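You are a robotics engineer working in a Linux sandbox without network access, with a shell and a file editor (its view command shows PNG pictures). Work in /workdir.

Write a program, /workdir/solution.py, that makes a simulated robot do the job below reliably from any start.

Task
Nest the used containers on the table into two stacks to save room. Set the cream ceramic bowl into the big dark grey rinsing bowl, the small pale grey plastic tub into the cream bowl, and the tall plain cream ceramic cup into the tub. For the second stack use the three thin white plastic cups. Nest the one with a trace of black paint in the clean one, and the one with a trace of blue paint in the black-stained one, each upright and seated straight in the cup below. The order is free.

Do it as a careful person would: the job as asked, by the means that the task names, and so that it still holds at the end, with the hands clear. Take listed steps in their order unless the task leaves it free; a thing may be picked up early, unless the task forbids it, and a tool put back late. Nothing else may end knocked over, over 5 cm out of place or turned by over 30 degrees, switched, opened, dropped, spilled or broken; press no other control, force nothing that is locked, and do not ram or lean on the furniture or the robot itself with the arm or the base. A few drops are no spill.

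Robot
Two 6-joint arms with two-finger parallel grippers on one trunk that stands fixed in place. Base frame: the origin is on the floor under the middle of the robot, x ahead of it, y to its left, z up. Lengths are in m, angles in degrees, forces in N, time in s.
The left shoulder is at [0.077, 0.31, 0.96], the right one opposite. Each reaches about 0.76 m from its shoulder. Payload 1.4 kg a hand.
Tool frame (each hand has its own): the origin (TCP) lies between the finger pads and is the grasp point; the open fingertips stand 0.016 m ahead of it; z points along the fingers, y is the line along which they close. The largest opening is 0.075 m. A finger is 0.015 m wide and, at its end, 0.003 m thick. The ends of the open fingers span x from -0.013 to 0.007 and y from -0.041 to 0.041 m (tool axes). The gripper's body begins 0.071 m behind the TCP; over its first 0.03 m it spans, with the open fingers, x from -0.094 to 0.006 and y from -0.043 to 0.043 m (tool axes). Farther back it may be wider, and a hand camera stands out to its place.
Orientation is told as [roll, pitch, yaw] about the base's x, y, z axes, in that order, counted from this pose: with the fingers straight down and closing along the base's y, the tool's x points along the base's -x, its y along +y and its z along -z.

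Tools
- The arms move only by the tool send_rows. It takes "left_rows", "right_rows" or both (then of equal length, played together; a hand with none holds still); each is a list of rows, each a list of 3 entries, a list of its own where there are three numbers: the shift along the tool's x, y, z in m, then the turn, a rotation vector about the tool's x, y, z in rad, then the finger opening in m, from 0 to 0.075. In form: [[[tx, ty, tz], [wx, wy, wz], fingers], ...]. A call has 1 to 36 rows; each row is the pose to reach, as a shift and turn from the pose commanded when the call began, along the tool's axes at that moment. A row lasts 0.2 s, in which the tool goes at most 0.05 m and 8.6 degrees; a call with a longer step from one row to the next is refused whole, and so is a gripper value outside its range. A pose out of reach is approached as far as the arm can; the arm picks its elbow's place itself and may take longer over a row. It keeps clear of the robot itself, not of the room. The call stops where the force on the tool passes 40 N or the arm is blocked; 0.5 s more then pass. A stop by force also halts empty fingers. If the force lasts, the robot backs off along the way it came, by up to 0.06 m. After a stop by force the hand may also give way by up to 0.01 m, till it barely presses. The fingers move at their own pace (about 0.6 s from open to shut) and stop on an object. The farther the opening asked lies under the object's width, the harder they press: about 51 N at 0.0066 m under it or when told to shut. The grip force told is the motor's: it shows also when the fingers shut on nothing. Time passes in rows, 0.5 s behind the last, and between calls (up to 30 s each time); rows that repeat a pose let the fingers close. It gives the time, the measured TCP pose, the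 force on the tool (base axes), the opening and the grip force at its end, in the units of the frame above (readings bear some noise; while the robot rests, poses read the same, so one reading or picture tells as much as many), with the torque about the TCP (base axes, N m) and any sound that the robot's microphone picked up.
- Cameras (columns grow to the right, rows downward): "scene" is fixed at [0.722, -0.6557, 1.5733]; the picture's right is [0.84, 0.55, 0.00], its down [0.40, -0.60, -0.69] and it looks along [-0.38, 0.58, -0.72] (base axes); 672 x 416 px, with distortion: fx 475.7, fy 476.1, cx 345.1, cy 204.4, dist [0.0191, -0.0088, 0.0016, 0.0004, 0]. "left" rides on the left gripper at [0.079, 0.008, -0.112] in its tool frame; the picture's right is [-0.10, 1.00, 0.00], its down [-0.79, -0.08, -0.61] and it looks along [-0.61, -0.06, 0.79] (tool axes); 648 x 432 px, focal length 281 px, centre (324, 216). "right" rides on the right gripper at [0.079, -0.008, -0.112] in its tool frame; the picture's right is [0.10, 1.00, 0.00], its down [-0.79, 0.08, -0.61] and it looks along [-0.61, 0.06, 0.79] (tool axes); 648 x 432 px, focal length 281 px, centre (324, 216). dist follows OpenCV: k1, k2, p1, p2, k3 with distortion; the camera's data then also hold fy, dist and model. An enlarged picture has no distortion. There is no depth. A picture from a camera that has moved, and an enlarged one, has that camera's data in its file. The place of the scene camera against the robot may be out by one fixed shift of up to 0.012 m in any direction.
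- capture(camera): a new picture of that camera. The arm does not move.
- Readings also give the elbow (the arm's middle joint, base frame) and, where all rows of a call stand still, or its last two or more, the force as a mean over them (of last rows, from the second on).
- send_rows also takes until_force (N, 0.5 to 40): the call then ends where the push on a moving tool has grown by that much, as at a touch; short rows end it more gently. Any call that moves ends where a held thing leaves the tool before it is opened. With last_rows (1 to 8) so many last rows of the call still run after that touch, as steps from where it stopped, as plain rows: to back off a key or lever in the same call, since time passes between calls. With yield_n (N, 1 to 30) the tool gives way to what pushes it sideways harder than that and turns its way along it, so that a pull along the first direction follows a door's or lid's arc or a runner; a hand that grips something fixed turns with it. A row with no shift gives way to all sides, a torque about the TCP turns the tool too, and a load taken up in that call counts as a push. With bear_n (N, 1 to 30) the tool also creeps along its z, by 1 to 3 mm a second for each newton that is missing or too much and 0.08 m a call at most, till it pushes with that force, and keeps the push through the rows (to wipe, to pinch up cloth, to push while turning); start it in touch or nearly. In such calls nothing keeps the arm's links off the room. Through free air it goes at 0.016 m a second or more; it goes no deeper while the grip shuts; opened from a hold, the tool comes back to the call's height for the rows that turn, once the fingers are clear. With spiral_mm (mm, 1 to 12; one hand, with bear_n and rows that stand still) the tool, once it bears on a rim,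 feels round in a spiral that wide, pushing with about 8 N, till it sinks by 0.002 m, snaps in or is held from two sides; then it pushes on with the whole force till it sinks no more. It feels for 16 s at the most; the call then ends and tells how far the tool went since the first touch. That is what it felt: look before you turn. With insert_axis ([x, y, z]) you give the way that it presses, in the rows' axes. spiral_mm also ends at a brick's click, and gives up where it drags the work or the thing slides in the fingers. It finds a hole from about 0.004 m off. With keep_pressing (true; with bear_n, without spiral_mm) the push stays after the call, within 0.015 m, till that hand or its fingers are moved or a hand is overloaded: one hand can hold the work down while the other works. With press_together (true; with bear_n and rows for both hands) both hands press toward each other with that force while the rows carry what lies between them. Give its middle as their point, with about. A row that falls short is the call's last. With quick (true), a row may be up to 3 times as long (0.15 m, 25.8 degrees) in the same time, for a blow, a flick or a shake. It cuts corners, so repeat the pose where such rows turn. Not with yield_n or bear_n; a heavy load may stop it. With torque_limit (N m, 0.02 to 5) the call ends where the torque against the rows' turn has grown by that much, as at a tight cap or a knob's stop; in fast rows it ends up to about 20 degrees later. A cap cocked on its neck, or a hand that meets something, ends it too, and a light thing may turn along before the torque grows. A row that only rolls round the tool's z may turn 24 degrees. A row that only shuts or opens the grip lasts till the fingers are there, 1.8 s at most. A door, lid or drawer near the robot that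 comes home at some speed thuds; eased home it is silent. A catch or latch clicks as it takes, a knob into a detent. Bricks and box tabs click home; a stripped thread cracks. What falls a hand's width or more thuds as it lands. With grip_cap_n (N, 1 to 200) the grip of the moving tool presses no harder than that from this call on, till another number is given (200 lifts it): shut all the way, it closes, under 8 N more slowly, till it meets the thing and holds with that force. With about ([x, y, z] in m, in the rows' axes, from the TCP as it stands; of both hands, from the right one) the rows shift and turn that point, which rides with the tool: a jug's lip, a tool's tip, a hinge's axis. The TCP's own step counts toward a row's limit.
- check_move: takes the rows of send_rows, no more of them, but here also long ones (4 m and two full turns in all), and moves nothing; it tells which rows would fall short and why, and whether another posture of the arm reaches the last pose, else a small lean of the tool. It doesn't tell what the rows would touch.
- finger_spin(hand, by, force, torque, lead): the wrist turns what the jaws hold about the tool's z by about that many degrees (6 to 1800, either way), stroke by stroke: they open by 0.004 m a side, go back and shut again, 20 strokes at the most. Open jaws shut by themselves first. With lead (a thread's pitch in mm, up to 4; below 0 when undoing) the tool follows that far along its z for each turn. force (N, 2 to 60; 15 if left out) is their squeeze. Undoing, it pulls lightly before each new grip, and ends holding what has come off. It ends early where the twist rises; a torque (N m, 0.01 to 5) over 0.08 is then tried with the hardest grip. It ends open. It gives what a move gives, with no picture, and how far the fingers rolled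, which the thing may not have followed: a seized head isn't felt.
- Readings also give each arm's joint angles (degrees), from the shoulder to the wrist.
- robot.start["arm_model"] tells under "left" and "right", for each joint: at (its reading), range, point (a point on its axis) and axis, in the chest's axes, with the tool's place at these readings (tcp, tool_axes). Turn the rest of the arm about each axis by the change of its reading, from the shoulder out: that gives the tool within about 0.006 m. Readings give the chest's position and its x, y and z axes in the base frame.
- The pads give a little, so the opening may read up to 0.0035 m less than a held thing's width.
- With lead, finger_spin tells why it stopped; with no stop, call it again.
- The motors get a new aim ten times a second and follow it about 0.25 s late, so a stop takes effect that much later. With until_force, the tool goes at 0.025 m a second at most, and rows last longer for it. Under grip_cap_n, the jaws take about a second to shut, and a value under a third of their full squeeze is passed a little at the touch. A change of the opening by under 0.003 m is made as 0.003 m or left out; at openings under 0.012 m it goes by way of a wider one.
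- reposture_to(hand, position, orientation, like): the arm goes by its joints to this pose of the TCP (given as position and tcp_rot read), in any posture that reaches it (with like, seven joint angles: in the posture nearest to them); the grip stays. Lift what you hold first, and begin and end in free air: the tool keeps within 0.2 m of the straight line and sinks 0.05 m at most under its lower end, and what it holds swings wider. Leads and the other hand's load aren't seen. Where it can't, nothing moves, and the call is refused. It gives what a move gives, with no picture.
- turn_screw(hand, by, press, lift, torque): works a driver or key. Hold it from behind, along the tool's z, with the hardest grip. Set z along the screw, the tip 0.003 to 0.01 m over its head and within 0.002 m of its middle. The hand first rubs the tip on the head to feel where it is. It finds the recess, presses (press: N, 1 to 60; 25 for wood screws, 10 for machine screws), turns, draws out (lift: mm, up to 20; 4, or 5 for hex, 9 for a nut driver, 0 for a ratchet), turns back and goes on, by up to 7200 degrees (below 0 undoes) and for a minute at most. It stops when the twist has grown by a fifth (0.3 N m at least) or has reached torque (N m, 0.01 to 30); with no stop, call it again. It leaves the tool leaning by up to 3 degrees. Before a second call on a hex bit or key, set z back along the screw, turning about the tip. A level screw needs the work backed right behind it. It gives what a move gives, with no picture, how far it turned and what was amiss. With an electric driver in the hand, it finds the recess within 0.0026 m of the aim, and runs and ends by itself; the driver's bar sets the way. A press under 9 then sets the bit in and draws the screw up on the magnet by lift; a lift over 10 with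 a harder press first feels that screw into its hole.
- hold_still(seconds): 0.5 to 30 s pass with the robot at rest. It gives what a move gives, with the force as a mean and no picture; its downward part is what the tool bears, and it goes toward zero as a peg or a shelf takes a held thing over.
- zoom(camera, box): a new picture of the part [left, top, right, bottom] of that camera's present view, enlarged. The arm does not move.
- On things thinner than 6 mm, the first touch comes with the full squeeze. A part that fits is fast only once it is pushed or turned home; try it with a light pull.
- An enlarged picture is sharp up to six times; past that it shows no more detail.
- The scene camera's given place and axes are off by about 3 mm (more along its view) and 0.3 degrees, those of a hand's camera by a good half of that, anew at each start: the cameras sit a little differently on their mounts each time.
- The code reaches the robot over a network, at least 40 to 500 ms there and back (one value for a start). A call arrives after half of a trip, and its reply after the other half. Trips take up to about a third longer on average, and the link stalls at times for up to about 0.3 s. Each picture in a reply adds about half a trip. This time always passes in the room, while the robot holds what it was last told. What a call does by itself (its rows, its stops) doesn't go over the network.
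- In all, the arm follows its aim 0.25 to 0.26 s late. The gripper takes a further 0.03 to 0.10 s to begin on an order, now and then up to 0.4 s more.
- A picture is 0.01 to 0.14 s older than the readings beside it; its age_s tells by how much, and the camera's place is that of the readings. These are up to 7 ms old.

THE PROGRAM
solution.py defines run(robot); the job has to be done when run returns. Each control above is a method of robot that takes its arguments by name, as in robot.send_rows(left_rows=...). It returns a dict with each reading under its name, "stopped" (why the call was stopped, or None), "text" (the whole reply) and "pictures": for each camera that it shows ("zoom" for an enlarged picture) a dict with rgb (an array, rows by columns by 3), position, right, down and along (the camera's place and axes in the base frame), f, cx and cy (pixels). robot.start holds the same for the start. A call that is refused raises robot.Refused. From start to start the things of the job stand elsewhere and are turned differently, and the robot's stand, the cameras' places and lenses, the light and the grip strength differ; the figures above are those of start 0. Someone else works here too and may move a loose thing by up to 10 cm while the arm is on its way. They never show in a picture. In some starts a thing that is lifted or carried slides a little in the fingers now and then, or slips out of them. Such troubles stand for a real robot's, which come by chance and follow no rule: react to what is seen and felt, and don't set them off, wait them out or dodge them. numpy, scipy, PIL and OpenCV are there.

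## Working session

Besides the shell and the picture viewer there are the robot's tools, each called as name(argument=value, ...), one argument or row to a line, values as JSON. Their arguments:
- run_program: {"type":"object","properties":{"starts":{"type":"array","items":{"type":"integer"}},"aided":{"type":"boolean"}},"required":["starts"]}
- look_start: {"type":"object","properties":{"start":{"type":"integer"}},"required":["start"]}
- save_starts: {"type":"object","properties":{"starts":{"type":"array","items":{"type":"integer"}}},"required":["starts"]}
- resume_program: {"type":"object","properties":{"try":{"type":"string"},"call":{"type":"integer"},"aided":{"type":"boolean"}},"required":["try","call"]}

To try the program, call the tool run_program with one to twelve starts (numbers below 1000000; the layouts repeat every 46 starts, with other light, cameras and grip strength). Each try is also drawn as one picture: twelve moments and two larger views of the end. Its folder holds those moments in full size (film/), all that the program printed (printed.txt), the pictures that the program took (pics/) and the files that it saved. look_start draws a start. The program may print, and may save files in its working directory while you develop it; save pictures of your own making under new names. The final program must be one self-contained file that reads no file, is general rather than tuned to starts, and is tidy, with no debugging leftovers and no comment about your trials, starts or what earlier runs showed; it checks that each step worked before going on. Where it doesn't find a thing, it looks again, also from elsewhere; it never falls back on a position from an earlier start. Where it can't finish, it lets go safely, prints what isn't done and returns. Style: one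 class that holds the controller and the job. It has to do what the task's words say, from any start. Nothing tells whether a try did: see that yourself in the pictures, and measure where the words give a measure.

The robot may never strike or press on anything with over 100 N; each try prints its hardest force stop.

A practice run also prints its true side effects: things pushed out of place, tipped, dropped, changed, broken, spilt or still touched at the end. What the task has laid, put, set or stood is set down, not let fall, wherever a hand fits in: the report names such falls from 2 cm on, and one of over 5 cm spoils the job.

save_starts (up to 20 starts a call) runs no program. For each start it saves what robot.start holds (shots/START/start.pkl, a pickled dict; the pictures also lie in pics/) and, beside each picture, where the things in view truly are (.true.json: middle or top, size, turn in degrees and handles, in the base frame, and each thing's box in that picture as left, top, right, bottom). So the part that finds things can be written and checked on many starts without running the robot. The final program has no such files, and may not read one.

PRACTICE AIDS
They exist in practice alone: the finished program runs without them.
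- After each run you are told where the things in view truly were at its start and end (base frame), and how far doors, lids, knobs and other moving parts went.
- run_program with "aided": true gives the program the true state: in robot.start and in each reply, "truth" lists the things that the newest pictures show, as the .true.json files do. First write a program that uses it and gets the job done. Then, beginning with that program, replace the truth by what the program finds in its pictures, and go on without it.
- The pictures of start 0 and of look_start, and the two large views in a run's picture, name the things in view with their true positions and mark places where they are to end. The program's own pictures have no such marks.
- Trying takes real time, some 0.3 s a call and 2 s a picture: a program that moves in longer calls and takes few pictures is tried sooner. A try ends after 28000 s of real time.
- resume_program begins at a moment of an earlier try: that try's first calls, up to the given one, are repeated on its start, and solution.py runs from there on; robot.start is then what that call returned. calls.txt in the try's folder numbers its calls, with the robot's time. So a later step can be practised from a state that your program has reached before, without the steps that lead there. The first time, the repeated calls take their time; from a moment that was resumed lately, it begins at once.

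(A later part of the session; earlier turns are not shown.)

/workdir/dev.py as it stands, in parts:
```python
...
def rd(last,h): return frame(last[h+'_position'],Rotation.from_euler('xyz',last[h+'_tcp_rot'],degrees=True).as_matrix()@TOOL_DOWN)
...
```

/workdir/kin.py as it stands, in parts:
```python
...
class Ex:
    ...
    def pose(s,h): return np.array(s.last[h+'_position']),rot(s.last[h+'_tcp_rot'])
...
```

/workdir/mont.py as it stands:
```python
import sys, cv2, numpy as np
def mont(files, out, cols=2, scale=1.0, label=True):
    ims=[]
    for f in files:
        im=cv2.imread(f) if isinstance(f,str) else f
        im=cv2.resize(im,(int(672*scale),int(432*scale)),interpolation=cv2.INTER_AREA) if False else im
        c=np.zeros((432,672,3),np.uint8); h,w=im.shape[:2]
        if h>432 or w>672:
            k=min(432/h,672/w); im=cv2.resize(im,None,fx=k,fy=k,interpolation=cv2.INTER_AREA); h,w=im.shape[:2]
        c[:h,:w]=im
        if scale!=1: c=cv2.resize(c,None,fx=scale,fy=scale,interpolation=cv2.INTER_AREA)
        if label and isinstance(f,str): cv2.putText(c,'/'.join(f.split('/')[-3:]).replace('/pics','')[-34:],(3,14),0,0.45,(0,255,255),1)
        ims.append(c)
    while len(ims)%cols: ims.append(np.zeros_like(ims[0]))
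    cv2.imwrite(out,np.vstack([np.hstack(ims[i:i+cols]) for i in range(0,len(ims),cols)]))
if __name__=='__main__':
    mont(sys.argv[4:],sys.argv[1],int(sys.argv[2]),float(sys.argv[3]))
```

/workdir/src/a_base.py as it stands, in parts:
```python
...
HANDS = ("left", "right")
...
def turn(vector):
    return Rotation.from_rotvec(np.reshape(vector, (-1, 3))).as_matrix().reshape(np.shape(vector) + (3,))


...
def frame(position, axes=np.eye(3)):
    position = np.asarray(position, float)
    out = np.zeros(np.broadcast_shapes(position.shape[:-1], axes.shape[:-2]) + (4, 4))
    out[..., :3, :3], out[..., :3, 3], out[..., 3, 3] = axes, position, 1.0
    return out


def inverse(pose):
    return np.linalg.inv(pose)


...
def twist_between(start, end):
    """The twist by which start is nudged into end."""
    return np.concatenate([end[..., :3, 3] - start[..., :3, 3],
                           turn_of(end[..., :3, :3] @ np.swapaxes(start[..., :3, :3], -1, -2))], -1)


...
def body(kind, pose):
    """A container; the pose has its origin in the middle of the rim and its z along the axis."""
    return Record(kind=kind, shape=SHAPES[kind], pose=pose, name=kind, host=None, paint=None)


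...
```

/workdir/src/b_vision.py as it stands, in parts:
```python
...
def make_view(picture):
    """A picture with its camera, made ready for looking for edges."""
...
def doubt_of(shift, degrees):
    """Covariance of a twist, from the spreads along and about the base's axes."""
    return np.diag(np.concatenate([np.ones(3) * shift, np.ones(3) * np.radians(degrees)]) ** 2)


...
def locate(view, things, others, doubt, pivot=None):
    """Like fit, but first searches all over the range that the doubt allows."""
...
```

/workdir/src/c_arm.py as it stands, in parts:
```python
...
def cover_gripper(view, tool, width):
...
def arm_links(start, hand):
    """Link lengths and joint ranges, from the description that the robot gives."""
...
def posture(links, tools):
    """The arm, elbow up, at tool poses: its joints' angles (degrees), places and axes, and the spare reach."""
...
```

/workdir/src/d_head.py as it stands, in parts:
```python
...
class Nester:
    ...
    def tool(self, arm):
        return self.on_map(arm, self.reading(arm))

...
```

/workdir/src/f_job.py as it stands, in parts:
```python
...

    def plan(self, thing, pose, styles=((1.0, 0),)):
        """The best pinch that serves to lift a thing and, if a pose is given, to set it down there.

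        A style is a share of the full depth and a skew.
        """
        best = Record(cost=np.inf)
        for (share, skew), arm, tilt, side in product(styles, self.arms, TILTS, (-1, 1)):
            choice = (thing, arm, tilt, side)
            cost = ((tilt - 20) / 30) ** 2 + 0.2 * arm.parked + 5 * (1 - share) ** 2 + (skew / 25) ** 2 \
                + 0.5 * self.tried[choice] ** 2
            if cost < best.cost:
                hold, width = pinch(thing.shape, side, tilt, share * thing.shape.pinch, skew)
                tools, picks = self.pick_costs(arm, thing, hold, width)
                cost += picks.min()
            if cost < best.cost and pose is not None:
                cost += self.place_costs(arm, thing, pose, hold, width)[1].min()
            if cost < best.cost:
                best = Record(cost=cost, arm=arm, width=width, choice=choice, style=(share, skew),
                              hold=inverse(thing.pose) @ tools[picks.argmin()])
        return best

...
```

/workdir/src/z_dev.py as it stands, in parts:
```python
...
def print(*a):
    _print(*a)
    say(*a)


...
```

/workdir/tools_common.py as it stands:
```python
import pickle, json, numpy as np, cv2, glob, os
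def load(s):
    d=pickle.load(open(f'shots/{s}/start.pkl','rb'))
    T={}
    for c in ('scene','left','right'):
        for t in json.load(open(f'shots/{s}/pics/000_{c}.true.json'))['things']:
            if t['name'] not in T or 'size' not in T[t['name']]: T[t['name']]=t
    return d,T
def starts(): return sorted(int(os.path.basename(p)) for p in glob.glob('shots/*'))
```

```bash
cd /workdir && cat joints.py && python3 joints.py 018_start13 155 168 && python3 joints.py 018_start13 239 254
```

```text
exec(open('/workdir/dev.py').read())
start,M=pickle.load(open('runs/%s/moves.pkl'%sys.argv[1],'rb')); a,b=int(sys.argv[2]),int(sys.argv[3])
np.set_printoptions(precision=1)
cmd={h:rd(start,h) for h in HANDS}; L={h:arm_links(start,h) for h in HANDS}; prev={h:None for h in HANDS}; t=0
for c,kw,r in M:
    h='left' if 'left_rows' in kw else 'right'; rows=kw[h+'_rows']
    cmd[h]=cmd[h]@frame(rows[-1][0],turn(np.array(rows[-1][1])))
    reset='commanded pose is now' in r['text'] or 'out of reach' in r['text']
    if reset: cmd[h]=rd(r,h)
    qc=posture(L[h],cmd[h]); q=posture(L[h],rd(r,h))
    if a<=c<=b and prev[h] is not None:
        print(c,h[0],len(rows),'%.1fs'%(r['clock']-t),'dcmd',qc.angles-prev[h][0],'dq',q.angles-prev[h][1],'lag',qc.angles-q.angles,'F',np.round(r[h+'_force']),'sp%.0f'%(qc.spare*1000),'RESET' if reset else '')
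    prev[h]=(qc.angles,q.angles); t=r['clock']
156 r 2 1.6s dcmd [ 0.5 -0.8  3.1 -3.4  1.2  0.7] dq [ 0.3 -0.   3.  -3.5  1.7  0.4] lag [ 0.  -0.2 -0.  -0.2  0.2  0.3] F [-3. -2. -1.] sp107 
157 r 2 1.1s dcmd [ 0.1 -0.2  1.2 -1.5 -0.5  0.3] dq [ 0.  -0.1  1.1 -1.4 -0.2  0.6] lag [ 0.1 -0.3  0.1 -0.2 -0.1  0. ] F [8. 2. 0.] sp110 
160 r 2 2.0s dcmd [ 0.3  0.3  0.9 -1.3 -0.4 -0.1] dq [ 0.3  0.   0.6 -0.9  0.1  0. ] lag [ 0.1  0.   0.3 -0.6 -0.5 -0.1] F [5. 1. 2.] sp113 
161 r 2 1.2s dcmd [-0.1  0.3  0.3 -0.3 -0.5 -0.1] dq [-0.   0.   0.7 -0.9 -0.6 -0. ] lag [ 0.1  0.3 -0.1 -0.  -0.4 -0.2] F [-4. -3. -0.] sp113 
162 r 2 1.0s dcmd [-0.   0.3 -0.4  0.5  0.1 -0.1] dq [-0.1  0.  -0.2  0.6  0.  -0.1] lag [ 0.1  0.5 -0.3 -0.1 -0.3 -0.2] F [-4. -1.  0.] sp112 
163 r 2 1.0s dcmd [ 0.1  0.2 -0.2 -0.1  0.1 -0. ] dq [ 0.1  0.2 -0.3 -0.   0.   0.1] lag [ 0.1  0.5 -0.2 -0.1 -0.2 -0.3] F [-4. -1. -0.] sp112 
164 r 3 1.2s dcmd [-0.   0.7  1.1 -1.8  0.1 -0.1] dq [-0.   0.6  0.5 -1.6  0.  -0.1] lag [ 0.1  0.6  0.3 -0.3 -0.1 -0.2] F [1. 0. 1.] sp115 
165 r 3 1.2s dcmd [-0.   1.1  1.8 -2.4  0.   0. ] dq [-0.   0.5  1.3 -3.2 -0.5 -0.1] lag [ 0.1  1.2  0.9  0.4  0.4 -0.1] F [0. 0. 3.] sp120 
166 r 3 1.2s dcmd [-0.   0.6  0.6  0.8  0.5  0.1] dq [0.  1.4 1.1 0.8 0.5 0.2] lag [ 0.   0.4  0.4  0.4  0.4 -0.2] F [3. 1. 2.] sp122 
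168 r 2 1.6s dcmd [-0.   0.3  0.3 -0.6 -0.  -0. ] dq [-0.2  0.   0.2 -0.3 -0.1 -0.1] lag [ 0.2  0.7  0.5  0.1  0.5 -0.1] F [5. 2. 4.] sp122 
240 r 3 1.8s dcmd [ 0.9 -1.1  4.5 -4.3  1.6  0.2] dq [ 0.9 -0.   3.8 -3.6  1.5  0.1] lag [ 0.3 -0.4  0.9 -1.   0.6  0.3] F [3. 0. 0.] sp105 
241 r 2 1.0s dcmd [-0.  -0.7  2.  -2.3  0.1  0.1] dq [ 0.  -0.2  2.3 -2.7  0.5  0.2] lag [ 0.2 -0.9  0.5 -0.6  0.2  0.3] F [4. 1. 1.] sp110 
244 r 2 2.1s dcmd [-0.3  0.1  0.4 -0.8 -0.7 -0.2] dq [-0.2 -0.   0.4 -0.8 -0.2  0. ] lag [ 0.2 -0.8  0.5 -0.5 -0.2  0.1] F [9. 2. 1.] sp111 
245 r 2 1.1s dcmd [-0.1  0.1 -0.   0.  -0.5 -0.2] dq [ 0.1  0.1 -0.   0.1 -0.3 -0.2] lag [ 0.  -0.8  0.5 -0.6 -0.4  0. ] F [4. 2. 1.] sp111 
246 r 3 1.2s dcmd [-0.1  0.6  1.3 -1.9 -0.2 -0. ] dq [-0.1 -0.   1.5 -2.2 -0.1 -0. ] lag [-0.  -0.2  0.2 -0.3 -0.4  0. ] F [2. 0. 1.] sp115 
247 r 3 1.2s dcmd [-0.1  1.4  1.3 -2.1 -0.1 -0. ] dq [-0.   0.1  1.5 -2.7 -0.2  0.1] lag [-0.1  1.1  0.1  0.3 -0.3 -0. ] F [-0.  0.  3.] sp118 
248 r 3 1.2s dcmd [-0.   1.3 -0.1  0.6  0.1 -0.1] dq [-0.   0.8 -0.6 -0.4 -0.5 -0. ] lag [-0.1  1.6  0.6  1.3  0.3 -0.1] F [-0.  1.  5.] sp118 
250 r 2 1.5s dcmd [-0.   0.2  0.4 -0.6 -0.  -0. ] dq [ 0.1  0.3  0.1 -0.9  0.   0.1] lag [-0.1  1.4  0.9  1.6  0.3 -0.2] F [-2. -0.  4.] sp119 
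251 r 2 1.1s dcmd [-0.   0.2  0.4 -0.6 -0.  -0. ] dq [-0.1  0.1  0.3 -1.  -0.2 -0.1] lag [-0.1  1.6  1.   2.   0.4 -0.1] F [0. 0. 4.] sp121 
252 r 2 1.0s dcmd [-0.   0.2  0.4 -0.6 -0.  -0. ] dq [-0.   0.1  0.2 -0.6 -0.1  0.1] lag [-0.1  1.7  1.2  2.   0.6 -0.2] F [2. 1. 7.] sp122 
253 r 2 1.0s dcmd [-0.   0.2  0.4 -0.6 -0.  -0. ] dq [ 0.1  0.   0.  -0.1  0.   0. ] lag [-0.1  1.8  1.7  1.5  0.5 -0.3] F [1. 1. 6.] sp123 
254 r 4 1.6s dcmd [-0. -0.  0. -0. -0. -0.] dq [-0.1  0.7  1.4  0.9 -0.1 -0.1] lag [-0.   1.1  0.3  0.6  0.6 -0.2] F [-1. -1.  2.] sp123 
```

```bash
cd /workdir && cat dev.py | head -30; ls runs | tr '\n' ' '; cat > lagstat.py <<'EOF'
exec(open('/workdir/dev.py').read())
import glob
np.set_printoptions(precision=2)
for run in sorted(glob.glob('runs/01[568]_*')):
    try: start,M=pickle.load(open(run+'/moves.pkl','rb'))
    except Exception: continue
    cmd={h:rd(start,h) for h in HANDS}; L={h:arm_links(start,h) for h in HANDS}; prev={h:None for h in HANDS}
    D={h:[] for h in HANDS}
    for c,kw,r in M:
        h='left' if 'left_rows' in kw else 'right'; rows=kw[h+'_rows']
        cmd[h]=cmd[h]@frame(rows[-1][0],turn(np.array(rows[-1][1])))
        reset='commanded pose is now' in r['text'] or 'out of reach' in r['text']
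        if reset: cmd[h]=rd(r,h)
        qc=posture(L[h],cmd[h]); q=posture(L[h],rd(r,h))
        if prev[h] is not None and not reset and qc.spare>0.02:
            D[h].append(np.r_[q.angles-prev[h][1], qc.angles-q.angles, qc.angles-prev[h][0]])
        prev[h]=(qc.angles,q.angles)
    for h in HANDS:
        d=np.array(D[h])
        if len(d)<30: continue
        out=[]
        for j in range(6):
            dq,lag=d[:,j],d[:,6+j]
            small=np.abs(d[:,12:18]).max(1)<8
            p=lag[(dq>0.25)&small]; n=lag[(dq<-0.25)&small]
            out.append('%5.2f±%.2f/%5.2f±%.2f'%(np.median(p) if len(p) else 0,p.std() if len(p) else 0,np.median(n) if len(n) else 0,n.std() if len(n) else 0))
        print(run[5:],h[0],' | '.join(out))
EOF
python3 lagstat.py
```

```text
import sys,glob,json,os,pickle,time
sys.path.insert(0,'/workdir')
exec(''.join(open(f).read() for f in sorted(glob.glob('/workdir/src/[a-y]_*.py'))),globals())
from tools_common import load, starts
from mont import mont
np.set_printoptions(suppress=True,linewidth=200,precision=4)
KIND={'blank bowl':'bowl','grey rinsing bowl':'basin','shard tub':'tub','blank cup':'mug','black paint cup':'cup','mixing cup':'cup','blue paint cup':'cup'}
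def true_bodies(T):
    out={}
    for n,k in KIND.items():
        if n in T:
            t=T[n]; out[n]=body(k,frame([*t['centre'][:2],t['foot_top_z'][0]+SHAPES[k].height],turn(UP*np.radians(t['yaw']))))
    return out
def pic(f):
    f=f[:-4] if f.endswith('.png') else f
    c=json.load(open(f+'.json')); c={k:(np.array(v) if isinstance(v,list) else v) for k,v in c.items()}
    c['rgb']=cv2.imread(f+'.png')[:,:,::-1].copy(); return c
def draw(view,things,col=(0,0,255),im=None,others=()):
    im=np.ascontiguousarray(view.rgb[:,:,::-1].astype(np.uint8)) if im is None else im
    for t in things:
        p,_,_=outline(t,view.pose[:3,3],list(things)+list(others)); px=project(view,p); px=px[in_sight(view,px)]
        for x,y in px: cv2.circle(im,(int(round(x)),int(round(y))),1 if view.focal[0]>700 else 0,col,-1)
    return im
def rd(last,h): return frame(last[h+'_position'],Rotation.from_euler('xyz',last[h+'_tcp_rot'],degrees=True).as_matrix()@TOOL_DOWN)
def jac(start,h,q):
    m=start['arm_model'][h]; T=np.eye(4); cols=[]; Ts=[]
    for k in (0,1,3,4,5,6):
        ax=T[:3,:3]@np.array(m['axis'][k]); pt=apply(T,np.array(m['point'][k])); cols.append((ax,pt))
        T=motion(np.r_[0,0,0,ax*np.radians(q[k]-m['at'][k])],pt)@T
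    p=apply(T,np.array(m['tcp']))
002_start0 003_start0 004_start9 005_start4 005_start9 006_start11 006_start12 006_start15 006_start17 006_start2 006_start6 007_start0 008_start0 009_start0 010_start0 011_start1 011_start2 011_start6 011_start7 012_start10 012_start6 012_start8 012_start9 013_start10 014_start10 015_start10 015_start3 015_start5 015_start9 016_start11 016_start12 016_start13 016_start14 016_start15 016_start16 016_start17 016_start18 016_start19 016_start4 016_start52 016_start53 017_start14 018_start11 018_start12 018_start13 018_start15 015_start10 l  0.18±0.17/-0.05±0.16 |  0.14±0.43/-1.06±0.26 |  0.33±0.38/-0.27±0.33 | -0.03±0.46/-0.84±0.78 |  0.61±0.97/-0.14±0.54 |  0.05±0.34/-0.27±0.15
015_start10 r  0.25±0.10/-0.17±0.06 |  0.36±0.34/-0.80±0.27 |  0.19±0.30/-0.35±0.48 |  0.11±0.66/-0.57±1.20 |  0.14±0.22/-0.16±0.25 |  0.33±0.30/-0.20±0.25
015_start3 l  0.12±0.14/-0.32±0.17 |  0.53±0.46/-0.91±0.32 |  0.12±0.34/-0.45±0.39 |  0.22±0.47/-0.65±0.86 |  0.58±0.46/-0.30±0.52 |  0.07±0.24/-0.25±0.21
015_start3 r  0.33±0.10/-0.19±0.05 |  0.50±0.33/-1.06±0.63 |  0.14±0.42/-0.29±0.62 |  0.01±0.86/-0.47±0.98 |  0.23±0.16/-0.22±0.45 |  0.26±0.25/-0.43±0.31
015_start5 l  0.18±0.06/-0.10±0.05 |  0.06±0.42/-1.22±0.27 |  0.29±0.36/-0.19±0.31 | -0.01±0.49/-0.89±0.61 |  0.20±0.69/-1.52±0.75 |  0.37±0.24/-0.10±0.08
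015_start5 r  0.23±0.07/-0.28±0.06 |  0.58±0.41/-0.86±0.15 |  0.03±0.36/-0.29±0.36 |  0.12±0.28/-0.45±1.25 |  0.08±0.21/-0.28±0.14 |  0.43±0.28/-0.43±0.14
015_start9 l  0.24±0.04/-0.16±0.04 |  0.39±0.41/-1.28±0.40 | -0.05±0.36/-0.24±0.42 | -0.16±0.37/-0.76±0.55 |  0.18±0.47/-1.09±0.97 |  0.36±0.24/ 0.45±0.00
015_start9 r  0.15±0.07/-0.16±0.06 |  0.49±0.38/-0.80±0.37 |  0.18±0.33/-0.39±0.38 |  0.12±0.82/-0.56±1.18 |  0.40±0.27/-0.12±0.19 |  0.12±0.18/-0.25±0.25
016_start14 l  0.19±0.10/-0.20±0.04 |  0.54±0.37/-1.17±0.37 |  0.15±0.37/-0.40±0.53 | -0.13±0.40/-0.44±1.00 |  0.10±0.66/-0.47±0.88 |  0.25±0.26/-0.11±0.31
016_start14 r  0.15±0.15/-0.29±0.09 |  0.86±0.30/-0.76±0.65 |  0.03±0.40/-0.62±0.46 |  0.01±0.79/-0.86±1.09 |  0.63±0.38/ 0.28±0.37 |  0.01±0.33/-0.57±0.30
016_start17 l  0.23±0.07/-0.21±0.07 |  0.49±0.52/-1.10±0.27 |  0.21±0.49/-0.32±0.53 | -0.13±0.41/-0.75±1.05 |  0.45±0.49/-0.10±0.42 |  0.28±0.35/-0.24±0.20
016_start17 r  0.16±0.09/-0.18±0.04 |  0.56±0.44/-0.90±0.30 |  0.21±0.31/-0.32±0.42 | -0.07±1.01/-0.44±1.07 |  0.26±0.15/ 0.05±0.29 |  0.13±0.15/-0.22±0.18
016_start18 l  0.22±0.08/-0.18±0.26 |  0.37±0.39/-1.02±0.37 | -0.23±0.40/-0.64±0.37 |  0.39±0.37/-0.48±0.41 |  0.25±0.65/-0.58±0.93 |  0.22±0.22/ 0.37±0.08
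016_start18 r  0.14±0.10/-0.29±0.04 |  0.48±0.35/-0.85±0.41 |  0.33±0.37/-0.41±0.55 | -0.17±0.81/-0.66±0.80 |  0.36±0.28/-0.34±0.32 |  0.28±0.22/-0.24±0.16
016_start4 l  0.22±0.10/-0.16±0.09 |  0.46±0.34/-0.86±0.22 | -0.04±0.32/-0.45±0.25 | -0.03±0.43/-0.56±0.49 |  0.28±0.69/-0.20±0.12 |  0.10±0.28/-0.35±0.16
016_start4 r  0.25±0.11/-0.21±0.04 |  0.50±0.36/-0.91±0.45 |  0.17±0.25/-0.72±0.60 |  0.12±0.66/-0.41±0.87 |  0.35±0.35/-0.33±0.32 |  0.20±0.23/-0.33±0.32
018_start11 r  0.67±0.51/-0.12±0.31 |  0.78±0.61/-1.12±0.84 |  0.19±0.28/-0.56±0.32 |  0.15±0.74/-0.51±0.81 |  0.78±0.68/-0.16±0.51 | -0.07±0.40/-0.33±0.24
018_start12 l -0.03±0.00/-0.21±0.04 |  0.25±0.39/-1.04±0.29 |  0.20±0.45/-0.28±0.45 |  0.10±0.37/-0.91±0.50 |  0.50±1.00/-0.14±0.53 | -0.43±0.00/-0.32±0.07
018_start12 r  0.05±0.02/-0.22±0.10 |  0.36±0.29/-0.85±0.28 |  0.24±0.25/-0.58±0.43 |  0.04±0.65/-0.55±0.60 |  0.31±0.25/-0.45±0.68 |  0.23±0.18/-0.21±0.15
018_start13 l  0.21±0.11/ 0.03±0.05 |  0.29±0.32/-0.83±0.39 | -0.04±0.27/-0.67±0.35 |  0.16±0.48/-0.69±0.68 |  0.48±0.74/-0.20±0.72 |  0.01±0.18/-0.05±0.17
018_start13 r  0.17±0.12/-0.08±0.12 |  0.58±0.38/-0.80±0.18 |  0.22±0.39/-0.59±0.39 |  0.31±0.56/-0.40±0.99 |  0.31±0.27/-0.35±0.42 |  0.24±0.19/-0.04±0.29
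018_start15 l  0.17±0.12/-0.12±0.09 |  0.57±0.40/-1.16±0.58 | -0.09±0.35/-0.38±0.34 | -0.15±0.41/-0.70±0.80 |  0.40±0.85/ 0.01±0.29 |  0.25±0.25/-0.18±0.21
018_start15 r  0.18±0.11/-0.29±0.06 |  0.58±0.34/-0.88±0.51 |  0.31±0.31/-0.41±0.32 | -0.12±0.96/-0.62±1.12 |  0.14±0.24/-0.31±0.24 |  0.16±0.37/-0.10±0.15
```

```bash
cd /workdir && cat > lagfit.py <<'EOF'
exec(open('/workdir/dev.py').read())
import glob
from scipy.optimize import minimize
np.set_printoptions(precision=2)
seqs=[]
for run in sorted(glob.glob('runs/01[568]_*')):
    try: start,M=pickle.load(open(run+'/moves.pkl','rb'))
    except Exception: continue
    cmd={h:rd(start,h) for h in HANDS}; L={h:arm_links(start,h) for h in HANDS}; last={h:rd(start,h) for h in HANDS}
    S={h:[] for h in HANDS}
    for c,kw,r in M:
        h='left' if 'left_rows' in kw else 'right'; rows=kw[h+'_rows']
        way=np.array([cmd[h]]+[cmd[h]@frame(x[0],turn(np.array(x[1]))) for x in rows])
        cmd[h]=way[-1]
        reset='commanded pose is now' in r['text'] or 'out of reach' in r['text']
        if reset: cmd[h]=rd(r,h)
        qc=posture(L[h],way); q0=posture(L[h],last[h]); q1=posture(L[h],rd(r,h))
        sg=np.array([L[h].sense,1,1,1,-L[h].sense,L[h].sense])
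        J=np.cross(q1.axes,rd(r,h)[:3,3]-q1.places).T*np.radians(1)*1000
        small=np.linalg.norm(way[-1,:3,3]-way[0,:3,3])
        ok=not reset and qc.spare.min()>0.02 and 0.0005<small<0.03 and abs(rows[-1][2]-(S[h][-1][5] if S[h] else 0))<1e-4
        S[h].append((np.diff(qc.angles,axis=0)*sg,(q1.angles-q0.angles)*sg,J,ok,reset,rows[-1][2],np.array(r[h+'_force'])))
        last[h]=rd(r,h)
    seqs+=[s for s in S.values() if len(s)>20]
pickle.dump(seqs,open('lagseq.pkl','wb'))
def resid(d,upd=1.0):
    E=[];Q=[]
    for s in seqs:
        st=np.zeros(6)
        for dc,dq,J,ok,reset,_,F in s:
            p=st.copy()
            for x in dc: p=np.clip(p+x,-d,d)
            pred=dc.sum(0)-(p-st)
            if ok: E.append(J@(dq-pred)); Q.append(dq-pred)
            meas=np.clip(st+dc.sum(0)-dq,-d,d)
            st=p+upd*(meas-p) if np.abs(dc.sum(0)).max()<8 else p
    return np.array(E),np.array(Q)
for name,d in (('none',np.zeros(6)),('J2',np.array([0,.7,0,0,0,0])),('all',np.array([.2,.7,.3,.3,.3,.2])),('less',np.array([.18,.6,.2,.2,.2,.2])),('more',np.array([.2,.8,.35,.35,.3,.25]))):
    for upd in (0,0.5,1):
        E,Q=resid(d,upd); h=np.linalg.norm(E[:,:2],axis=1)
        print(name,upd,len(E),'rms',np.sqrt((E**2).mean(0)),'h50/90/99',np.percentile(h,[50,90,99]),'q',np.sqrt((Q**2).mean(0)))
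EOF
python3 lagfit.py
```

```text
none 0 1136 rms [1.42 1.23 3.02] h50/90/99 [1.15 2.95 5.47] q [0.11 0.32 0.44 0.4  0.22 0.15]
none 0.5 1136 rms [1.42 1.23 3.02] h50/90/99 [1.15 2.95 5.47] q [0.11 0.32 0.44 0.4  0.22 0.15]
none 1 1136 rms [1.42 1.23 3.02] h50/90/99 [1.15 2.95 5.47] q [0.11 0.32 0.44 0.4  0.22 0.15]
J2 0 1136 rms [1.39 1.21 2.25] h50/90/99 [1.15 2.87 5.21] q [0.11 0.21 0.44 0.4  0.22 0.15]
J2 0.5 1136 rms [1.39 1.21 2.23] h50/90/99 [1.16 2.84 5.21] q [0.11 0.2  0.44 0.4  0.22 0.15]
J2 1 1136 rms [1.4  1.21 2.39] h50/90/99 [1.21 2.91 5.21] q [0.11 0.24 0.44 0.4  0.22 0.15]
all 0 1136 rms [1.17 1.03 1.88] h50/90/99 [1.09 2.27 4.23] q [0.1  0.21 0.38 0.36 0.16 0.13]
all 0.5 1136 rms [1.16 1.03 1.87] h50/90/99 [1.07 2.26 4.33] q [0.1  0.2  0.37 0.36 0.16 0.13]
all 1 1136 rms [1.26 1.1  2.28] h50/90/99 [1.23 2.42 4.39] q [0.1  0.24 0.39 0.39 0.17 0.13]
less 0 1136 rms [1.18 1.03 1.98] h50/90/99 [1.09 2.32 4.12] q [0.1  0.21 0.39 0.36 0.16 0.13]
less 0.5 1136 rms [1.18 1.03 1.99] h50/90/99 [1.09 2.34 4.26] q [0.1  0.21 0.38 0.36 0.17 0.13]
less 1 1136 rms [1.27 1.08 2.31] h50/90/99 [1.19 2.45 4.44] q [0.1  0.24 0.4  0.38 0.18 0.13]
more 0 1136 rms [1.17 1.02 1.86] h50/90/99 [1.09 2.28 4.2 ] q [0.1  0.21 0.38 0.36 0.16 0.13]
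more 0.5 1136 rms [1.15 1.02 1.87] h50/90/99 [1.07 2.25 4.24] q [0.1  0.21 0.37 0.36 0.16 0.13]
more 1 1136 rms [1.27 1.1  2.34] h50/90/99 [1.24 2.44 4.37] q [0.1  0.25 0.4  0.4  0.17 0.13]
```

```bash
cd /workdir && for t in mug bowl tub; do for r in runs/01[12568]_*; do [ -f $r/log.txt ] && awk -v r=$(basename $r) -v t="PLAN $t" 'index($0,"PLAN")==1{p=(index($0,t)==1)?$0:""} p&&/ grasp \[/{g=$0; sub(/.*grasp/,"",g); sub(/F.*/,"",g)} p&&/\| grip/{s=$0; sub(/.* w/,"w",s); sub(/F\[[^]]*\]/,"",s); sub(/ z0.*/,"",s); print r, p, g, s; p=""}' $r/log.txt; done; done | sed 's/  */ /g; s/\[ /[/g; s/(1.0, 0), //; s/PLAN //; s/True //' | cut -c1-190
```

```text
011_start1 mug ('left', 60, 1, 1.87) [-1.3 0.4 -0.3] w10.4 g52 | grip0.82/52 [-3.3 0.1 4.4] [-2.1 -1.4 -0.4] lean2.7
011_start2 mug ('right', 55, -1, 1.79) [-0.2 1.6 1.3] w9.0 g53 | grip0.65/58 [-2.7 3. 4.2] [3.2 -1.6 1.6] lean1.8
011_start6 mug ('right', 50, -1, 1.43) [-2.1 -0.5 0.1] w8.0 g57 | grip0.77/65 [-0.8 0.9 1.5] [1.2 -1. 1. ] lean0.8
011_start7 mug ('right', 50, -1, 1.3) [4.4 -3. 4. ] w9.3 g55 | grip0.69/65 [0.6 -1.3 2.3] [0.3 -0.6 -0.2] lean1.9
012_start6 mug ('right', 50, 1, 1.36) [2.2 1.7 1.7] w8.4 g57 | grip0.74/63 [1.2 -0.5 1.9] [-0.8 0.3 0.9] lean2.6
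012_start6 mug ('right', 55, 1, 1.58) [-1.8 1.2 0.7] w8.7 g58 | grip0.80/52 [-2.7 -1.1 4.4] [-1.7 -1.4 -0.4] lean2.2
012_start6 mug ('left', 30, 1, 0.12) [0.9 1.1 1.1] w6.8 g57 | grip0.70/105 [-2.6 0.5 2.1] [-0.6 1. -1.2] lean7.9
012_start8 mug ('right', 55, 1, 1.45) [-0.1 -0.5 -0.6] w8.6 g54 | grip0.76/54 [-1.4 -2.7 2.4] [-0.6 -2.3 -1.2] lean0.5
012_start8 mug ('left', 30, -1, 0.34) [3.2 -0.2 1.8] w7.0 g54 | grip0.57/111 [-1.9 1.4 1. ] [-0. 1.2 0.5] lean7.7
012_start9 mug ('right', 70, -1, 6.51) [-3.2 0.5 -0.3] w10.1 g59 | grip0.75/50 [-2.4 5.5 2.8] [2.6 -6.1 0.3] lean1.7
015_start10 mug ('right', 65, 1, 5.8) [1.5 1.9 1.1] w10.2 g51 | grip0.74/53 [-1. -4.7 8.3] [-3.8 -7.4 -0.8] lean5.4
015_start3 mug ('right', 50, 1, 1.4) [3.6 0.2 2.3] w8.5 g51 | grip0.76/62 [-0.7 0.4 1.2] [0.4 -2.1 -1.6] lean0.2
015_start5 mug ('right', 65, -1, 4.56) [2. 1.7 -1.4] w10.5 g60 | grip0.53/49 [0.6 -0.5 4.1] [1.3 -2.9 -2.4] lean1.7
015_start9 mug ('right', 65, 1, 4.72) [-2.1 0.2 -0.4] w9.4 g59 | grip0.66/49 [1.8 -6.7 -4.5] [1.5 -1.3 -0.3] lean2.0
016_start14 mug ('right', 65, 1, 4.34) [2.4 1.5 1.9] w8.4 g57 | grip0.49/51 [0.9 -0.2 4.1] [-1. -13.9 -0.9] lean10.0
016_start14 mug ('left', 65, -1, 5.84) [-0.9 -0. 0.7] w9.2 g57 | grip0.54/48 [2. -0.6 4.5] [0.6 -8.9 0.2] lean5.8
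016_start14 mug ('right', 55, 1, 3.62) [-2. 0.1 1.7] w8.4 g57 | grip0.72/63 [-5.8 -2.1 7.3] [-2.8 -4.8 -1.9] lean2.7
016_start17 mug ('right', 50, 1, 1.79) [6.5 4. 4.7] w9.0 g53 | grip0.72/63 [1.3 0.5 -0.5] [0.6 -2.3 1.1] lean1.7
016_start18 mug ('right', 50, 1, 1.32) [1.6 2. 2.6] w6.6 g54 | grip0.71/123 [2.1 -3.2 9. ] [-2.2 -2.4 -0.8] lean1.8
016_start4 mug ('right', 40, 1, 0.56) [-1.3 1.2 -0.6] w6.7 g50 | grip0.67/125 [-3.8 -1.7 3.9] [-1.9 0.5 -1.9] lean2.9
018_start11 mug ('right', 50, 1, 1.14) [4.8 0.8 3. ] w8.2 g58 | grip0.73/64 [-1.2 0.6 3.4] [-1. -1.8 -1.7] lean0.4
018_start12 mug ('right', 65, -1, 4.96) [-0.9 0.5 -2.5] w8.6 g58 | grip0.56/49 [4.1 -5. 2.4] [-1.9 -0.7 -1.2] lean3.2
018_start13 mug ('right', 65, -1, 4.55) [0.8 -1.4 0.8] w9.7 g59 | grip0.58/50 [0.7 -2.1 0.8] [-0.6 -9.5 -1.4] lean5.7
018_start15 mug ('right', 55, -1, 1.71) [-0.6 1.5 0.2] w9.0 g53 | grip0.66/57 [-3.5 1.1 4.2] [1.4 0.1 -0.5] lean3.3
011_start1 bowl ('left', 20, 1, 1.09) [3. 1.3 2.1] w4.8 g52 | grip0.60/117 [0.7 3.9 -0.2] [-1. -0.2 0.2] lean2.5
011_start2 bowl ('left', 20, -1, 1.18) [0.1 -0.6 0.3] w4.0 g53 | grip0.61/123 [-5. -4.5 0.9] [2.1 0.2 2.8] lean3.1
011_start6 bowl ('left', 20, 1, 1.4) [0.3 -0.1 1.8] w6.1 g57 | grip0.53/118 [-4.3 3.9 0.2] [-1.6 1.2 -2.7] lean3.0
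011_start7 bowl ('left', 20, 1, 1.1) [-1.2 -0.1 -1.5] w5.7 g55 | grip0.52/116 [-5.7 4. 0.2] [-2.8 1.1 -2.4] lean3.7
012_start10 bowl ('left', 20, -1, 1.1) [-0.6 -1.2 0.9] w3.7 g51 | grip0.57/123 [-5.4 -3.6 -0.1] [2.5 0.7 2. ] lean3.5
012_start6 bowl ('left', 20, 1, 1.41) [-0.5 -0.3 -1. ] w4.9 g58 | grip0.55/119 [-0.8 4.3 -1.5] [-1.2 0.3 -0.2] lean3.7
012_start8 bowl ('left', 20, 1, 1.41) [-3.2 3.1 1.1] w3.5 g54 | grip0.55/120 [-10.4 6. 1.1] [-3.2 2.8 -5.5] lean5.6
012_start9 bowl ('left', 20, 1, 1.09) [-0.8 0.5 0.4] w5.8 g59 | grip0.54/116 [-3.4 2.4 -1.3] [-1.2 1. -1.5] lean3.1
015_start10 bowl ('left', 20, -1, 1.11) [-1. -1.5 0.1] w3.7 g51 | grip0.55/124 [-2.5 -2.1 1.4] [2.1 0.1 0.3] lean3.4
015_start3 bowl ('left', 20, -1, 1.2) [-0.4 -1.3 1.6] w4.6 g51 | grip0.54/122 [-1.7 -3.2 -1.3] [1.8 0.6 0.3] lean3.2
015_start5 bowl ('left', 20, 1, 1.1) [0.1 0.5 0.2] w5.4 g60 | grip0.56/121 [0.4 1.7 -0.4] [-2.1 -0.1 0.8] lean3.2
015_start9 bowl ('left', 20, 1, 1.08) [-0.5 0. 0.8] w5.8 g59 | grip0.55/118 [-6. 1.8 0.3] [-1.6 1.3 -2.4] lean3.1
016_start13 bowl ('left', 20, -1, 1.09) [-0.8 -0.7 -0.7] w3.9 g58 | grip0.53/125 [-0.7 -1.7 0.6] [2.3 -0.2 -0. ] lean3.2
016_start14 bowl ('left', 20, 1, 1.13) [1.6 -0.2 0.1] w3.8 g57 | grip0.55/116 [-6.9 4.4 1.1] [-2.4 0.2 -3.2] lean2.9
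016_start14 bowl ('left', 30, 1, 1.47) [2.4 -0.1 -1.4] w3.8 g57 | grip0.55/124 [-6.1 4.4 3. ] [-2.5 0.5 -3. ] lean3.3
016_start15 bowl ('left', 20, -1, 1.15) [-1. -0.8 0.3] w3.7 g53 | grip0.57/123 [-6.2 -2.8 0.1] [3. 0.3 2.4] lean3.9
016_start17 bowl ('left', 30, -1, 1.47) [-0.7 -0.8 1.9] w4.8 g53 | grip0.50/126 [-1.8 -4.6 1. ] [2.4 0.2 -1. ] lean4.2
016_start18 bowl ('left', 20, 1, 1.1) [-0.6 0. -0.7] w3.8 g54 | grip0.57/118 [-0.9 3.8 3.6] [-2.8 -1.5 0. ] lean2.8
016_start4 bowl ('left', 20, -1, 1.08) [-0.3 -0.9 -0.2] w5.8 g51 | grip0.53/123 [-4.6 -2. 1.3] [1.3 0.8 1.5] lean2.6
018_start11 bowl ('right', 20, 1, 1.13) [0.7 0.9 2.4] w3.7 g57 | grip0.53/122 [-5.1 3.2 1.6] [-2.6 -0.1 -1.9] lean3.2
018_start12 bowl ('left', 20, -1, 1.07) [0.5 0.2 0.1] w5.7 g58 | grip0.50/121 [-2.9 -4. 1.4] [1. 0.6 1. ] lean1.7
018_start13 bowl ('left', 20, -1, 1.09) [0.7 0.1 0.3] w5.1 g58 | grip0.53/122 [-1.7 -2.9 -0.5] [1.9 1.1 -0.8] lean3.4
018_start15 bowl ('left', 20, -1, 1.15) [0.8 -1.8 0.6] w3.7 g53 | grip0.55/122 [-5.3 -3.1 0.1] [2.5 0.8 2. ] lean3.6
011_start1 tub ('left', 20, 1, 0.11) [0.5 -0.5 0.8] w3.7 g52 | grip0.65/117 [-1.5 3.2 -0.2] [0.3 0.7 -0.7] lean1.4
011_start2 tub ('left', 20, -1, 0.04) [3.3 0.1 2.2] w3.4 g53 | grip0.63/123 [0.6 -3. -1.9] [-0.2 -0.1 0.8] lean0.8
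011_start6 tub ('left', 50, 1, 1.32) [3.8 0.4 0.9] w4.9 g58 | grip0.71/73 [-2.1 1.3 2.3] [0. -1.2 -4. ] lean3.2
011_start7 tub ('left', 20, 1, 0.12) [0. 1.5 1.9] w4.0 g55 | grip0.63/116 [-5.5 1.4 0.5] [-0.3 1.1 -3.1] lean1.6
012_start10 tub ('left', 20, -1, 0.08) [-1.5 0.9 -0.1] w3.1 g51 | grip0.62/125 [-3.4 -0.8 -0.8] [-0.6 0.3 2.1] lean1.9
012_start6 tub ('left', 50, 1, 1.46) [3.5 1.1 1.9] w4.9 g57 | grip0.70/73 [-2.4 1.8 2.3] [1.3 -1.6 -2.4] lean2.9
012_start8 tub ('left', 55, -1, 4.71) [-0.3 -1.1 0.7] w6.6 g54 | grip0.62/64 [-1.5 0.6 2. ] [0.9 0.2 1.5] lean0.3
012_start9 tub ('left', 20, 1, 0.16) [-1.5 -0.1 -0.7] w4.0 g59 | grip0.64/121 [-3.6 -0.2 0. ] [0.3 0.1 -1.2] lean1.0
015_start10 tub ('left', 20, -1, 0.22) [0.5 -0.1 -0.3] w4.1 g51 | grip0.62/124 [-2.3 -0.8 -1.6] [-1.1 0.2 1.5] lean1.5
015_start3 tub ('left', 20, 1, 0.19) [-0.6 0.4 0.6] w4.2 g51 | grip0.67/118 [-2.9 2.1 0.7] [0.2 0.6 -0.5] lean0.5
015_start5 tub ('left', 20, 1, 0.24) [-1.3 -0.3 0.1] w4.1 g60 | grip0.71/122 [-0.2 -0.1 -0.6] [0.4 0.2 1.4] lean0.2
015_start9 tub ('left', 20, 1, 0.17) [0.3 -0.4 -0.4] w4.3 g59 | grip0.65/118 [-3.2 -0. -0.5] [0.5 0.3 -0.9] lean0.8
016_start14 tub ('left', 30, -1, 0.26) [-0.1 -1. 0.3] w4.2 g57 | grip0.65/128 [-7.9 -1.6 2.4] [2.7 0.7 3. ] lean0.9
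016_start17 tub ('left', 40, 1, 0.69) [1.7 1. -1.9] w3.6 g54 | grip0.64/129 [-2.4 2.4 -1.5] [-0.2 0.5 -1.5] lean1.4
016_start18 tub ('left', 20, 1, 0.16) [1.7 1.2 0.4] w4.2 g54 | grip0.65/118 [-1.3 0.9 -0.8] [0.5 0.5 -1.9] lean1.2
016_start4 tub ('left', 20, 1, 0.19) [-1.2 -0.2 -0.7] w4.5 g50 | grip0.64/118 [-3.9 1.2 -1.7] [0.4 0.6 -1.9] lean1.6
018_start11 tub ('right', 20, 1, 0.16) [-1.1 -0.1 -0.5] w3.1 g57 | grip0.59/123 [-2.4 2. -0.2] [0.6 0.3 -1.5] lean0.9
018_start12 tub ('left', 20, -1, 0.16) [1.7 -0.5 0.9] w3.8 g59 | grip0.58/120 [-2.7 -2.9 -0.4] [-0.2 0.2 2.8] lean1.3
018_start13 tub ('left', 20, 1, 0.16) [2.1 -0.4 0.3] w3.1 g58 | grip0.62/117 [-2. 2.2 -0.5] [0.8 0.8 -1.4] lean1.5
018_start15 tub ('left', 30, -1, 0.27) [2.4 0.4 0.1] w2.6 g53 | grip0.63/131 [-0.7 -0.9 0.3] [0.5 -1.8 1.4] lean2.1
```

```bash
cd /workdir && cat > griptest.py <<'EOF'
exec(open('/workdir/dev.py').read())
np.set_printoptions(precision=1)
for run in sys.argv[1:]:
    L=pickle.load(open('runs/%s/log.pkl'%run,'rb'))
    for e in L:
        s=e['state']
        if s['load'] not in ('mug',): continue
        view=make_view(e['picture']); tool=view.pose@inverse(s['mount'])
        cover_gripper(view,tool,e['last'][e['hand']+'_width'])
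        load=body('mug',tool@s['grip'])
        axes=block_diag(tool[:3,:3],tool[:3,:3])
        out=[]
        for d in (doubt_of([0.004,0.002,0.004],[3,6,4]),6*doubt_of([0.004,0.002,0.004],[3,6,4]),doubt_of([0.008,0.003,0.01],[4,12,6])):
            r=locate(view,[load],[],axes@d@axes.T,tool[:3,3])
            g=twist_between(s['grip'],inverse(tool)@r.move@load.pose)
            out.append('%.2f/%d %s %s'%(r.support,r.count,g[:3]*1000,np.degrees(g[3:])))
        print(run[4:],e['call'],'w%.1f'%(e['last'][e['hand']+'_width']*1000),' | '.join(out), 'true tilt',e['truth']['mug'][1]['tilt'])
EOF
python3 griptest.py 016_start14 018_start12 018_start13 015_start5 015_start10 | sed 's/  */ /g; s/\[ /[/g'
```

```text
start14 147 w8.4 0.50/50 [1.1 -0. 3.9] [-0.9 -13.7 -0.8] | 0.71/63 [-6.7 -7.4 14.8] [-5. -14.2 -3.2] | 0.67/54 [-7.8 -7.1 17.5] [-3.8 -11.9 -3.5] true tilt 9
start14 169 w9.2 0.54/48 [2.1 -0.6 4.4] [0.5 -9. 0.2] | 0.71/53 [-6.9 7.9 16.6] [8.6 -8.1 3.7] | 0.72/54 [-6.7 7.7 16.3] [6. -8.1 2.7] true tilt 6
start14 191 w8.4 0.72/63 [-5.8 -2.1 7.3] [-2.8 -4.8 -1.9] | 0.76/63 [-6. -3. 10.3] [-4.3 -2.1 -1.4] | 0.75/62 [-6. -2.3 7.4] [-1.7 -4.7 -0.8] true tilt 2
start14 196 w8.4 0.76/53 [0.3 -0.5 2. ] [-0.1 1.6 0.8] | 0.69/54 [-1.6 -1.3 2.8] [-2. 3.5 0.5] | 0.76/54 [0.3 -0.5 2.1] [0.1 1.6 1. ] true tilt 0
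start14 199 w8.4 0.73/62 [-1.1 0.2 -2.8] [0.4 -2.1 -0.2] | 0.68/55 [-1.3 -0.4 -1.2] [-1.8 0. -0.5] | 0.72/62 [-0.8 0.4 -2.9] [0.2 -2.4 -0.7] true tilt 2
start14 202 w8.4 0.64/54 [0. 0. 0.1] [0.2 0.2 0.2] | 0.63/54 [-0.1 0.1 -0.2] [0.4 -0.4 0.1] | 0.59/55 [-0.4 0.8 1.4] [0.3 0.8 -1. ] true tilt 3
start14 211 w8.4 0.39/53 [3. 1.3 -0.3] [0. 3.1 2.1] | 0.51/52 [3.5 3.5 -4.9] [1.5 0.2 1. ] | 0.46/52 [3.3 3. -4.2] [0.7 0.4 0.9] true tilt 3
start12 115 w8.6 0.57/49 [3.9 -5.1 2.4] [-2.1 -1. -0.9] | 0.71/53 [-8.1 7.6 17.5] [7.2 -0.5 3.3] | 0.73/53 [-7.3 6.6 16.1] [5.4 -1.8 3.6] true tilt 2
start12 120 w8.6 0.62/51 [-4.5 3.8 4.7] [2. -2.5 2.9] | 0.77/55 [-11.3 11.7 13.9] [6.1 -1.3 4. ] | 0.70/51 [-4.9 4.7 5.9] [2.5 -0.4 1.4] true tilt 1
start12 124 w8.4 0.71/50 [-1.2 1.6 2. ] [1. 0.5 0. ] | 0.78/53 [-6.8 7.6 9.2] [6.6 0.7 2.6] | 0.76/54 [-6.2 7.1 8.5] [0.7 -0.4 0.7] true tilt 2
start12 128 w8.4 0.49/54 [-3.8 1.4 0.1] [-0.3 -5.4 4. ] | 0.76/52 [-5.9 6.3 7.5] [2.2 0.2 1. ] | 0.77/53 [-5.6 5.9 7.1] [3. 0.2 1.6] true tilt 1
start12 138 w8.4 0.49/52 [2.5 -1.9 -2.1] [-0.3 2.1 -2.1] | 0.41/48 [9.6 -8.2 -7.6] [-3.9 4.5 -0.6] | 0.49/52 [2.7 -2.1 -2.4] [0.4 2. -1.7] true tilt 1
start13 109 w9.7 0.57/50 [0.8 -2. 1. ] [-0.6 -9.4 -1.5] | 0.74/53 [-7.6 7.6 10.9] [8.4 -9.7 3.5] | 0.71/55 [-7.3 7.4 11.2] [3. -9.1 0.3] true tilt 6
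start13 114 w7.8 0.53/60 [2. -0.8 1. ] [-0.3 -7.5 -0.8] | 0.75/66 [-6.7 10.7 14.5] [8.2 -8.9 6.5] | 0.53/52 [-0.6 2. 3.9] [2.2 -4.2 -2. ] true tilt 7
start13 118 w7.8 0.56/60 [-2.2 1.3 0.5] [1.4 1.5 -0.3] | 0.74/66 [-8.5 11.3 13.2] [4.3 -1.4 4.9] | 0.72/66 [-8.8 11.5 13.5] [5.1 -1.5 5.5] true tilt 1
start13 122 w7.8 0.51/113 [-2.6 2.9 3.4] [1. -2.3 3.5] | 0.78/66 [-7.5 9.4 10.9] [5.8 -0.6 5.5] | 0.75/66 [-7.2 9.3 10.9] [4.5 -0.7 4.7] true tilt 0
start13 131 w7.8 0.56/64 [0.9 -2.4 -3.9] [-0.2 1.8 -2.4] | 0.59/63 [0.6 -3.2 -5.8] [-0.3 1.1 -1.8] | 0.55/66 [-1.2 0.8 0.4] [0.9 0.9 -0.1] true tilt 1
start5 101 w10.5 0.64/54 [-5.1 4.7 9.5] [4.3 -5.6 1.9] | 0.55/57 [-7.9 5.7 9.8] [5.1 -8.2 1.4] | 0.51/57 [-10.2 4.5 4.7] [1.5 -7.3 0.7] true tilt 2
start5 106 w10.5 0.45/54 [-5.7 2.7 4.8] [0.8 -2.8 5.3] | 0.69/55 [-6.9 6.7 7.3] [7.1 -1. 4.5] | 0.65/55 [-6.8 6.5 7. ] [4.5 -1.1 3.4] true tilt 4
start5 108 w10.5 0.65/53 [-1.1 2.7 3.5] [1.6 1.8 -0.9] | 0.63/52 [-2.5 3.3 6.7] [0.4 5.4 -2.3] | 0.63/53 [-2.4 3.1 6.3] [0.1 5. -2.3] true tilt 4
start5 112 w10.5 0.60/54 [-0.8 1.2 2. ] [1.1 2.6 -0.9] | 0.62/55 [-0.6 1. 1.6] [3.4 2.2 0.3] | 0.60/54 [-0.9 1.4 2.5] [-0.4 3. -1.9] true tilt 1
start5 120 w10.4 0.40/52 [0.5 0.2 0.6] [0.3 1.4 -0.9] | 0.40/48 [9.8 -6.4 -4.6] [-1.4 6. -1. ] | 0.36/50 [3.3 -1.8 -1.3] [0.6 2.2 -1.9] true tilt 1
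start10 113 w10.2 0.74/53 [-1. -4.7 8.3] [-3.8 -7.4 -0.8] | 0.77/52 [-1.2 -4.8 8.7] [-6.5 -7.2 -2.4] | 0.77/52 [-1.1 -4.9 8.7] [-3.9 -7. -0.7] true tilt 5
start10 118 w10.2 0.82/53 [-0.2 -0.4 0.7] [0.2 0. 0.4] | 0.80/52 [-0.2 -0.5 0.9] [1.2 0.2 1.1] | 0.79/52 [-0.2 -0.6 0.9] [-0. 0.1 0.4] true tilt 1
start10 121 w10.2 0.76/53 [-0. 0. -0.1] [0.4 -0. 0.2] | 0.79/53 [-0. 0.1 -0. ] [-2.3 -0.2 -1.5] | 0.75/52 [-0.1 -0.2 0.3] [0. 0.2 0.2] true tilt 0
start10 125 w10.2 0.80/53 [-0.1 -0.1 0.2] [-0.4 0.1 -0.3] | 0.78/53 [-0. -0.1 0.2] [1.3 0.2 0.8] | 0.79/53 [-0. -0. 0.1] [0.4 0.1 0.2] true tilt 1
start10 132 w9.9 0.46/50 [1.8 1.3 -1.6] [0.6 0.5 0.6] | 0.43/48 [8. 4.7 -2.1] [2.9 6.6 -1.9] | 0.42/48 [7.4 4.6 -2.1] [2.2 5.8 -2.1] true tilt 1
```

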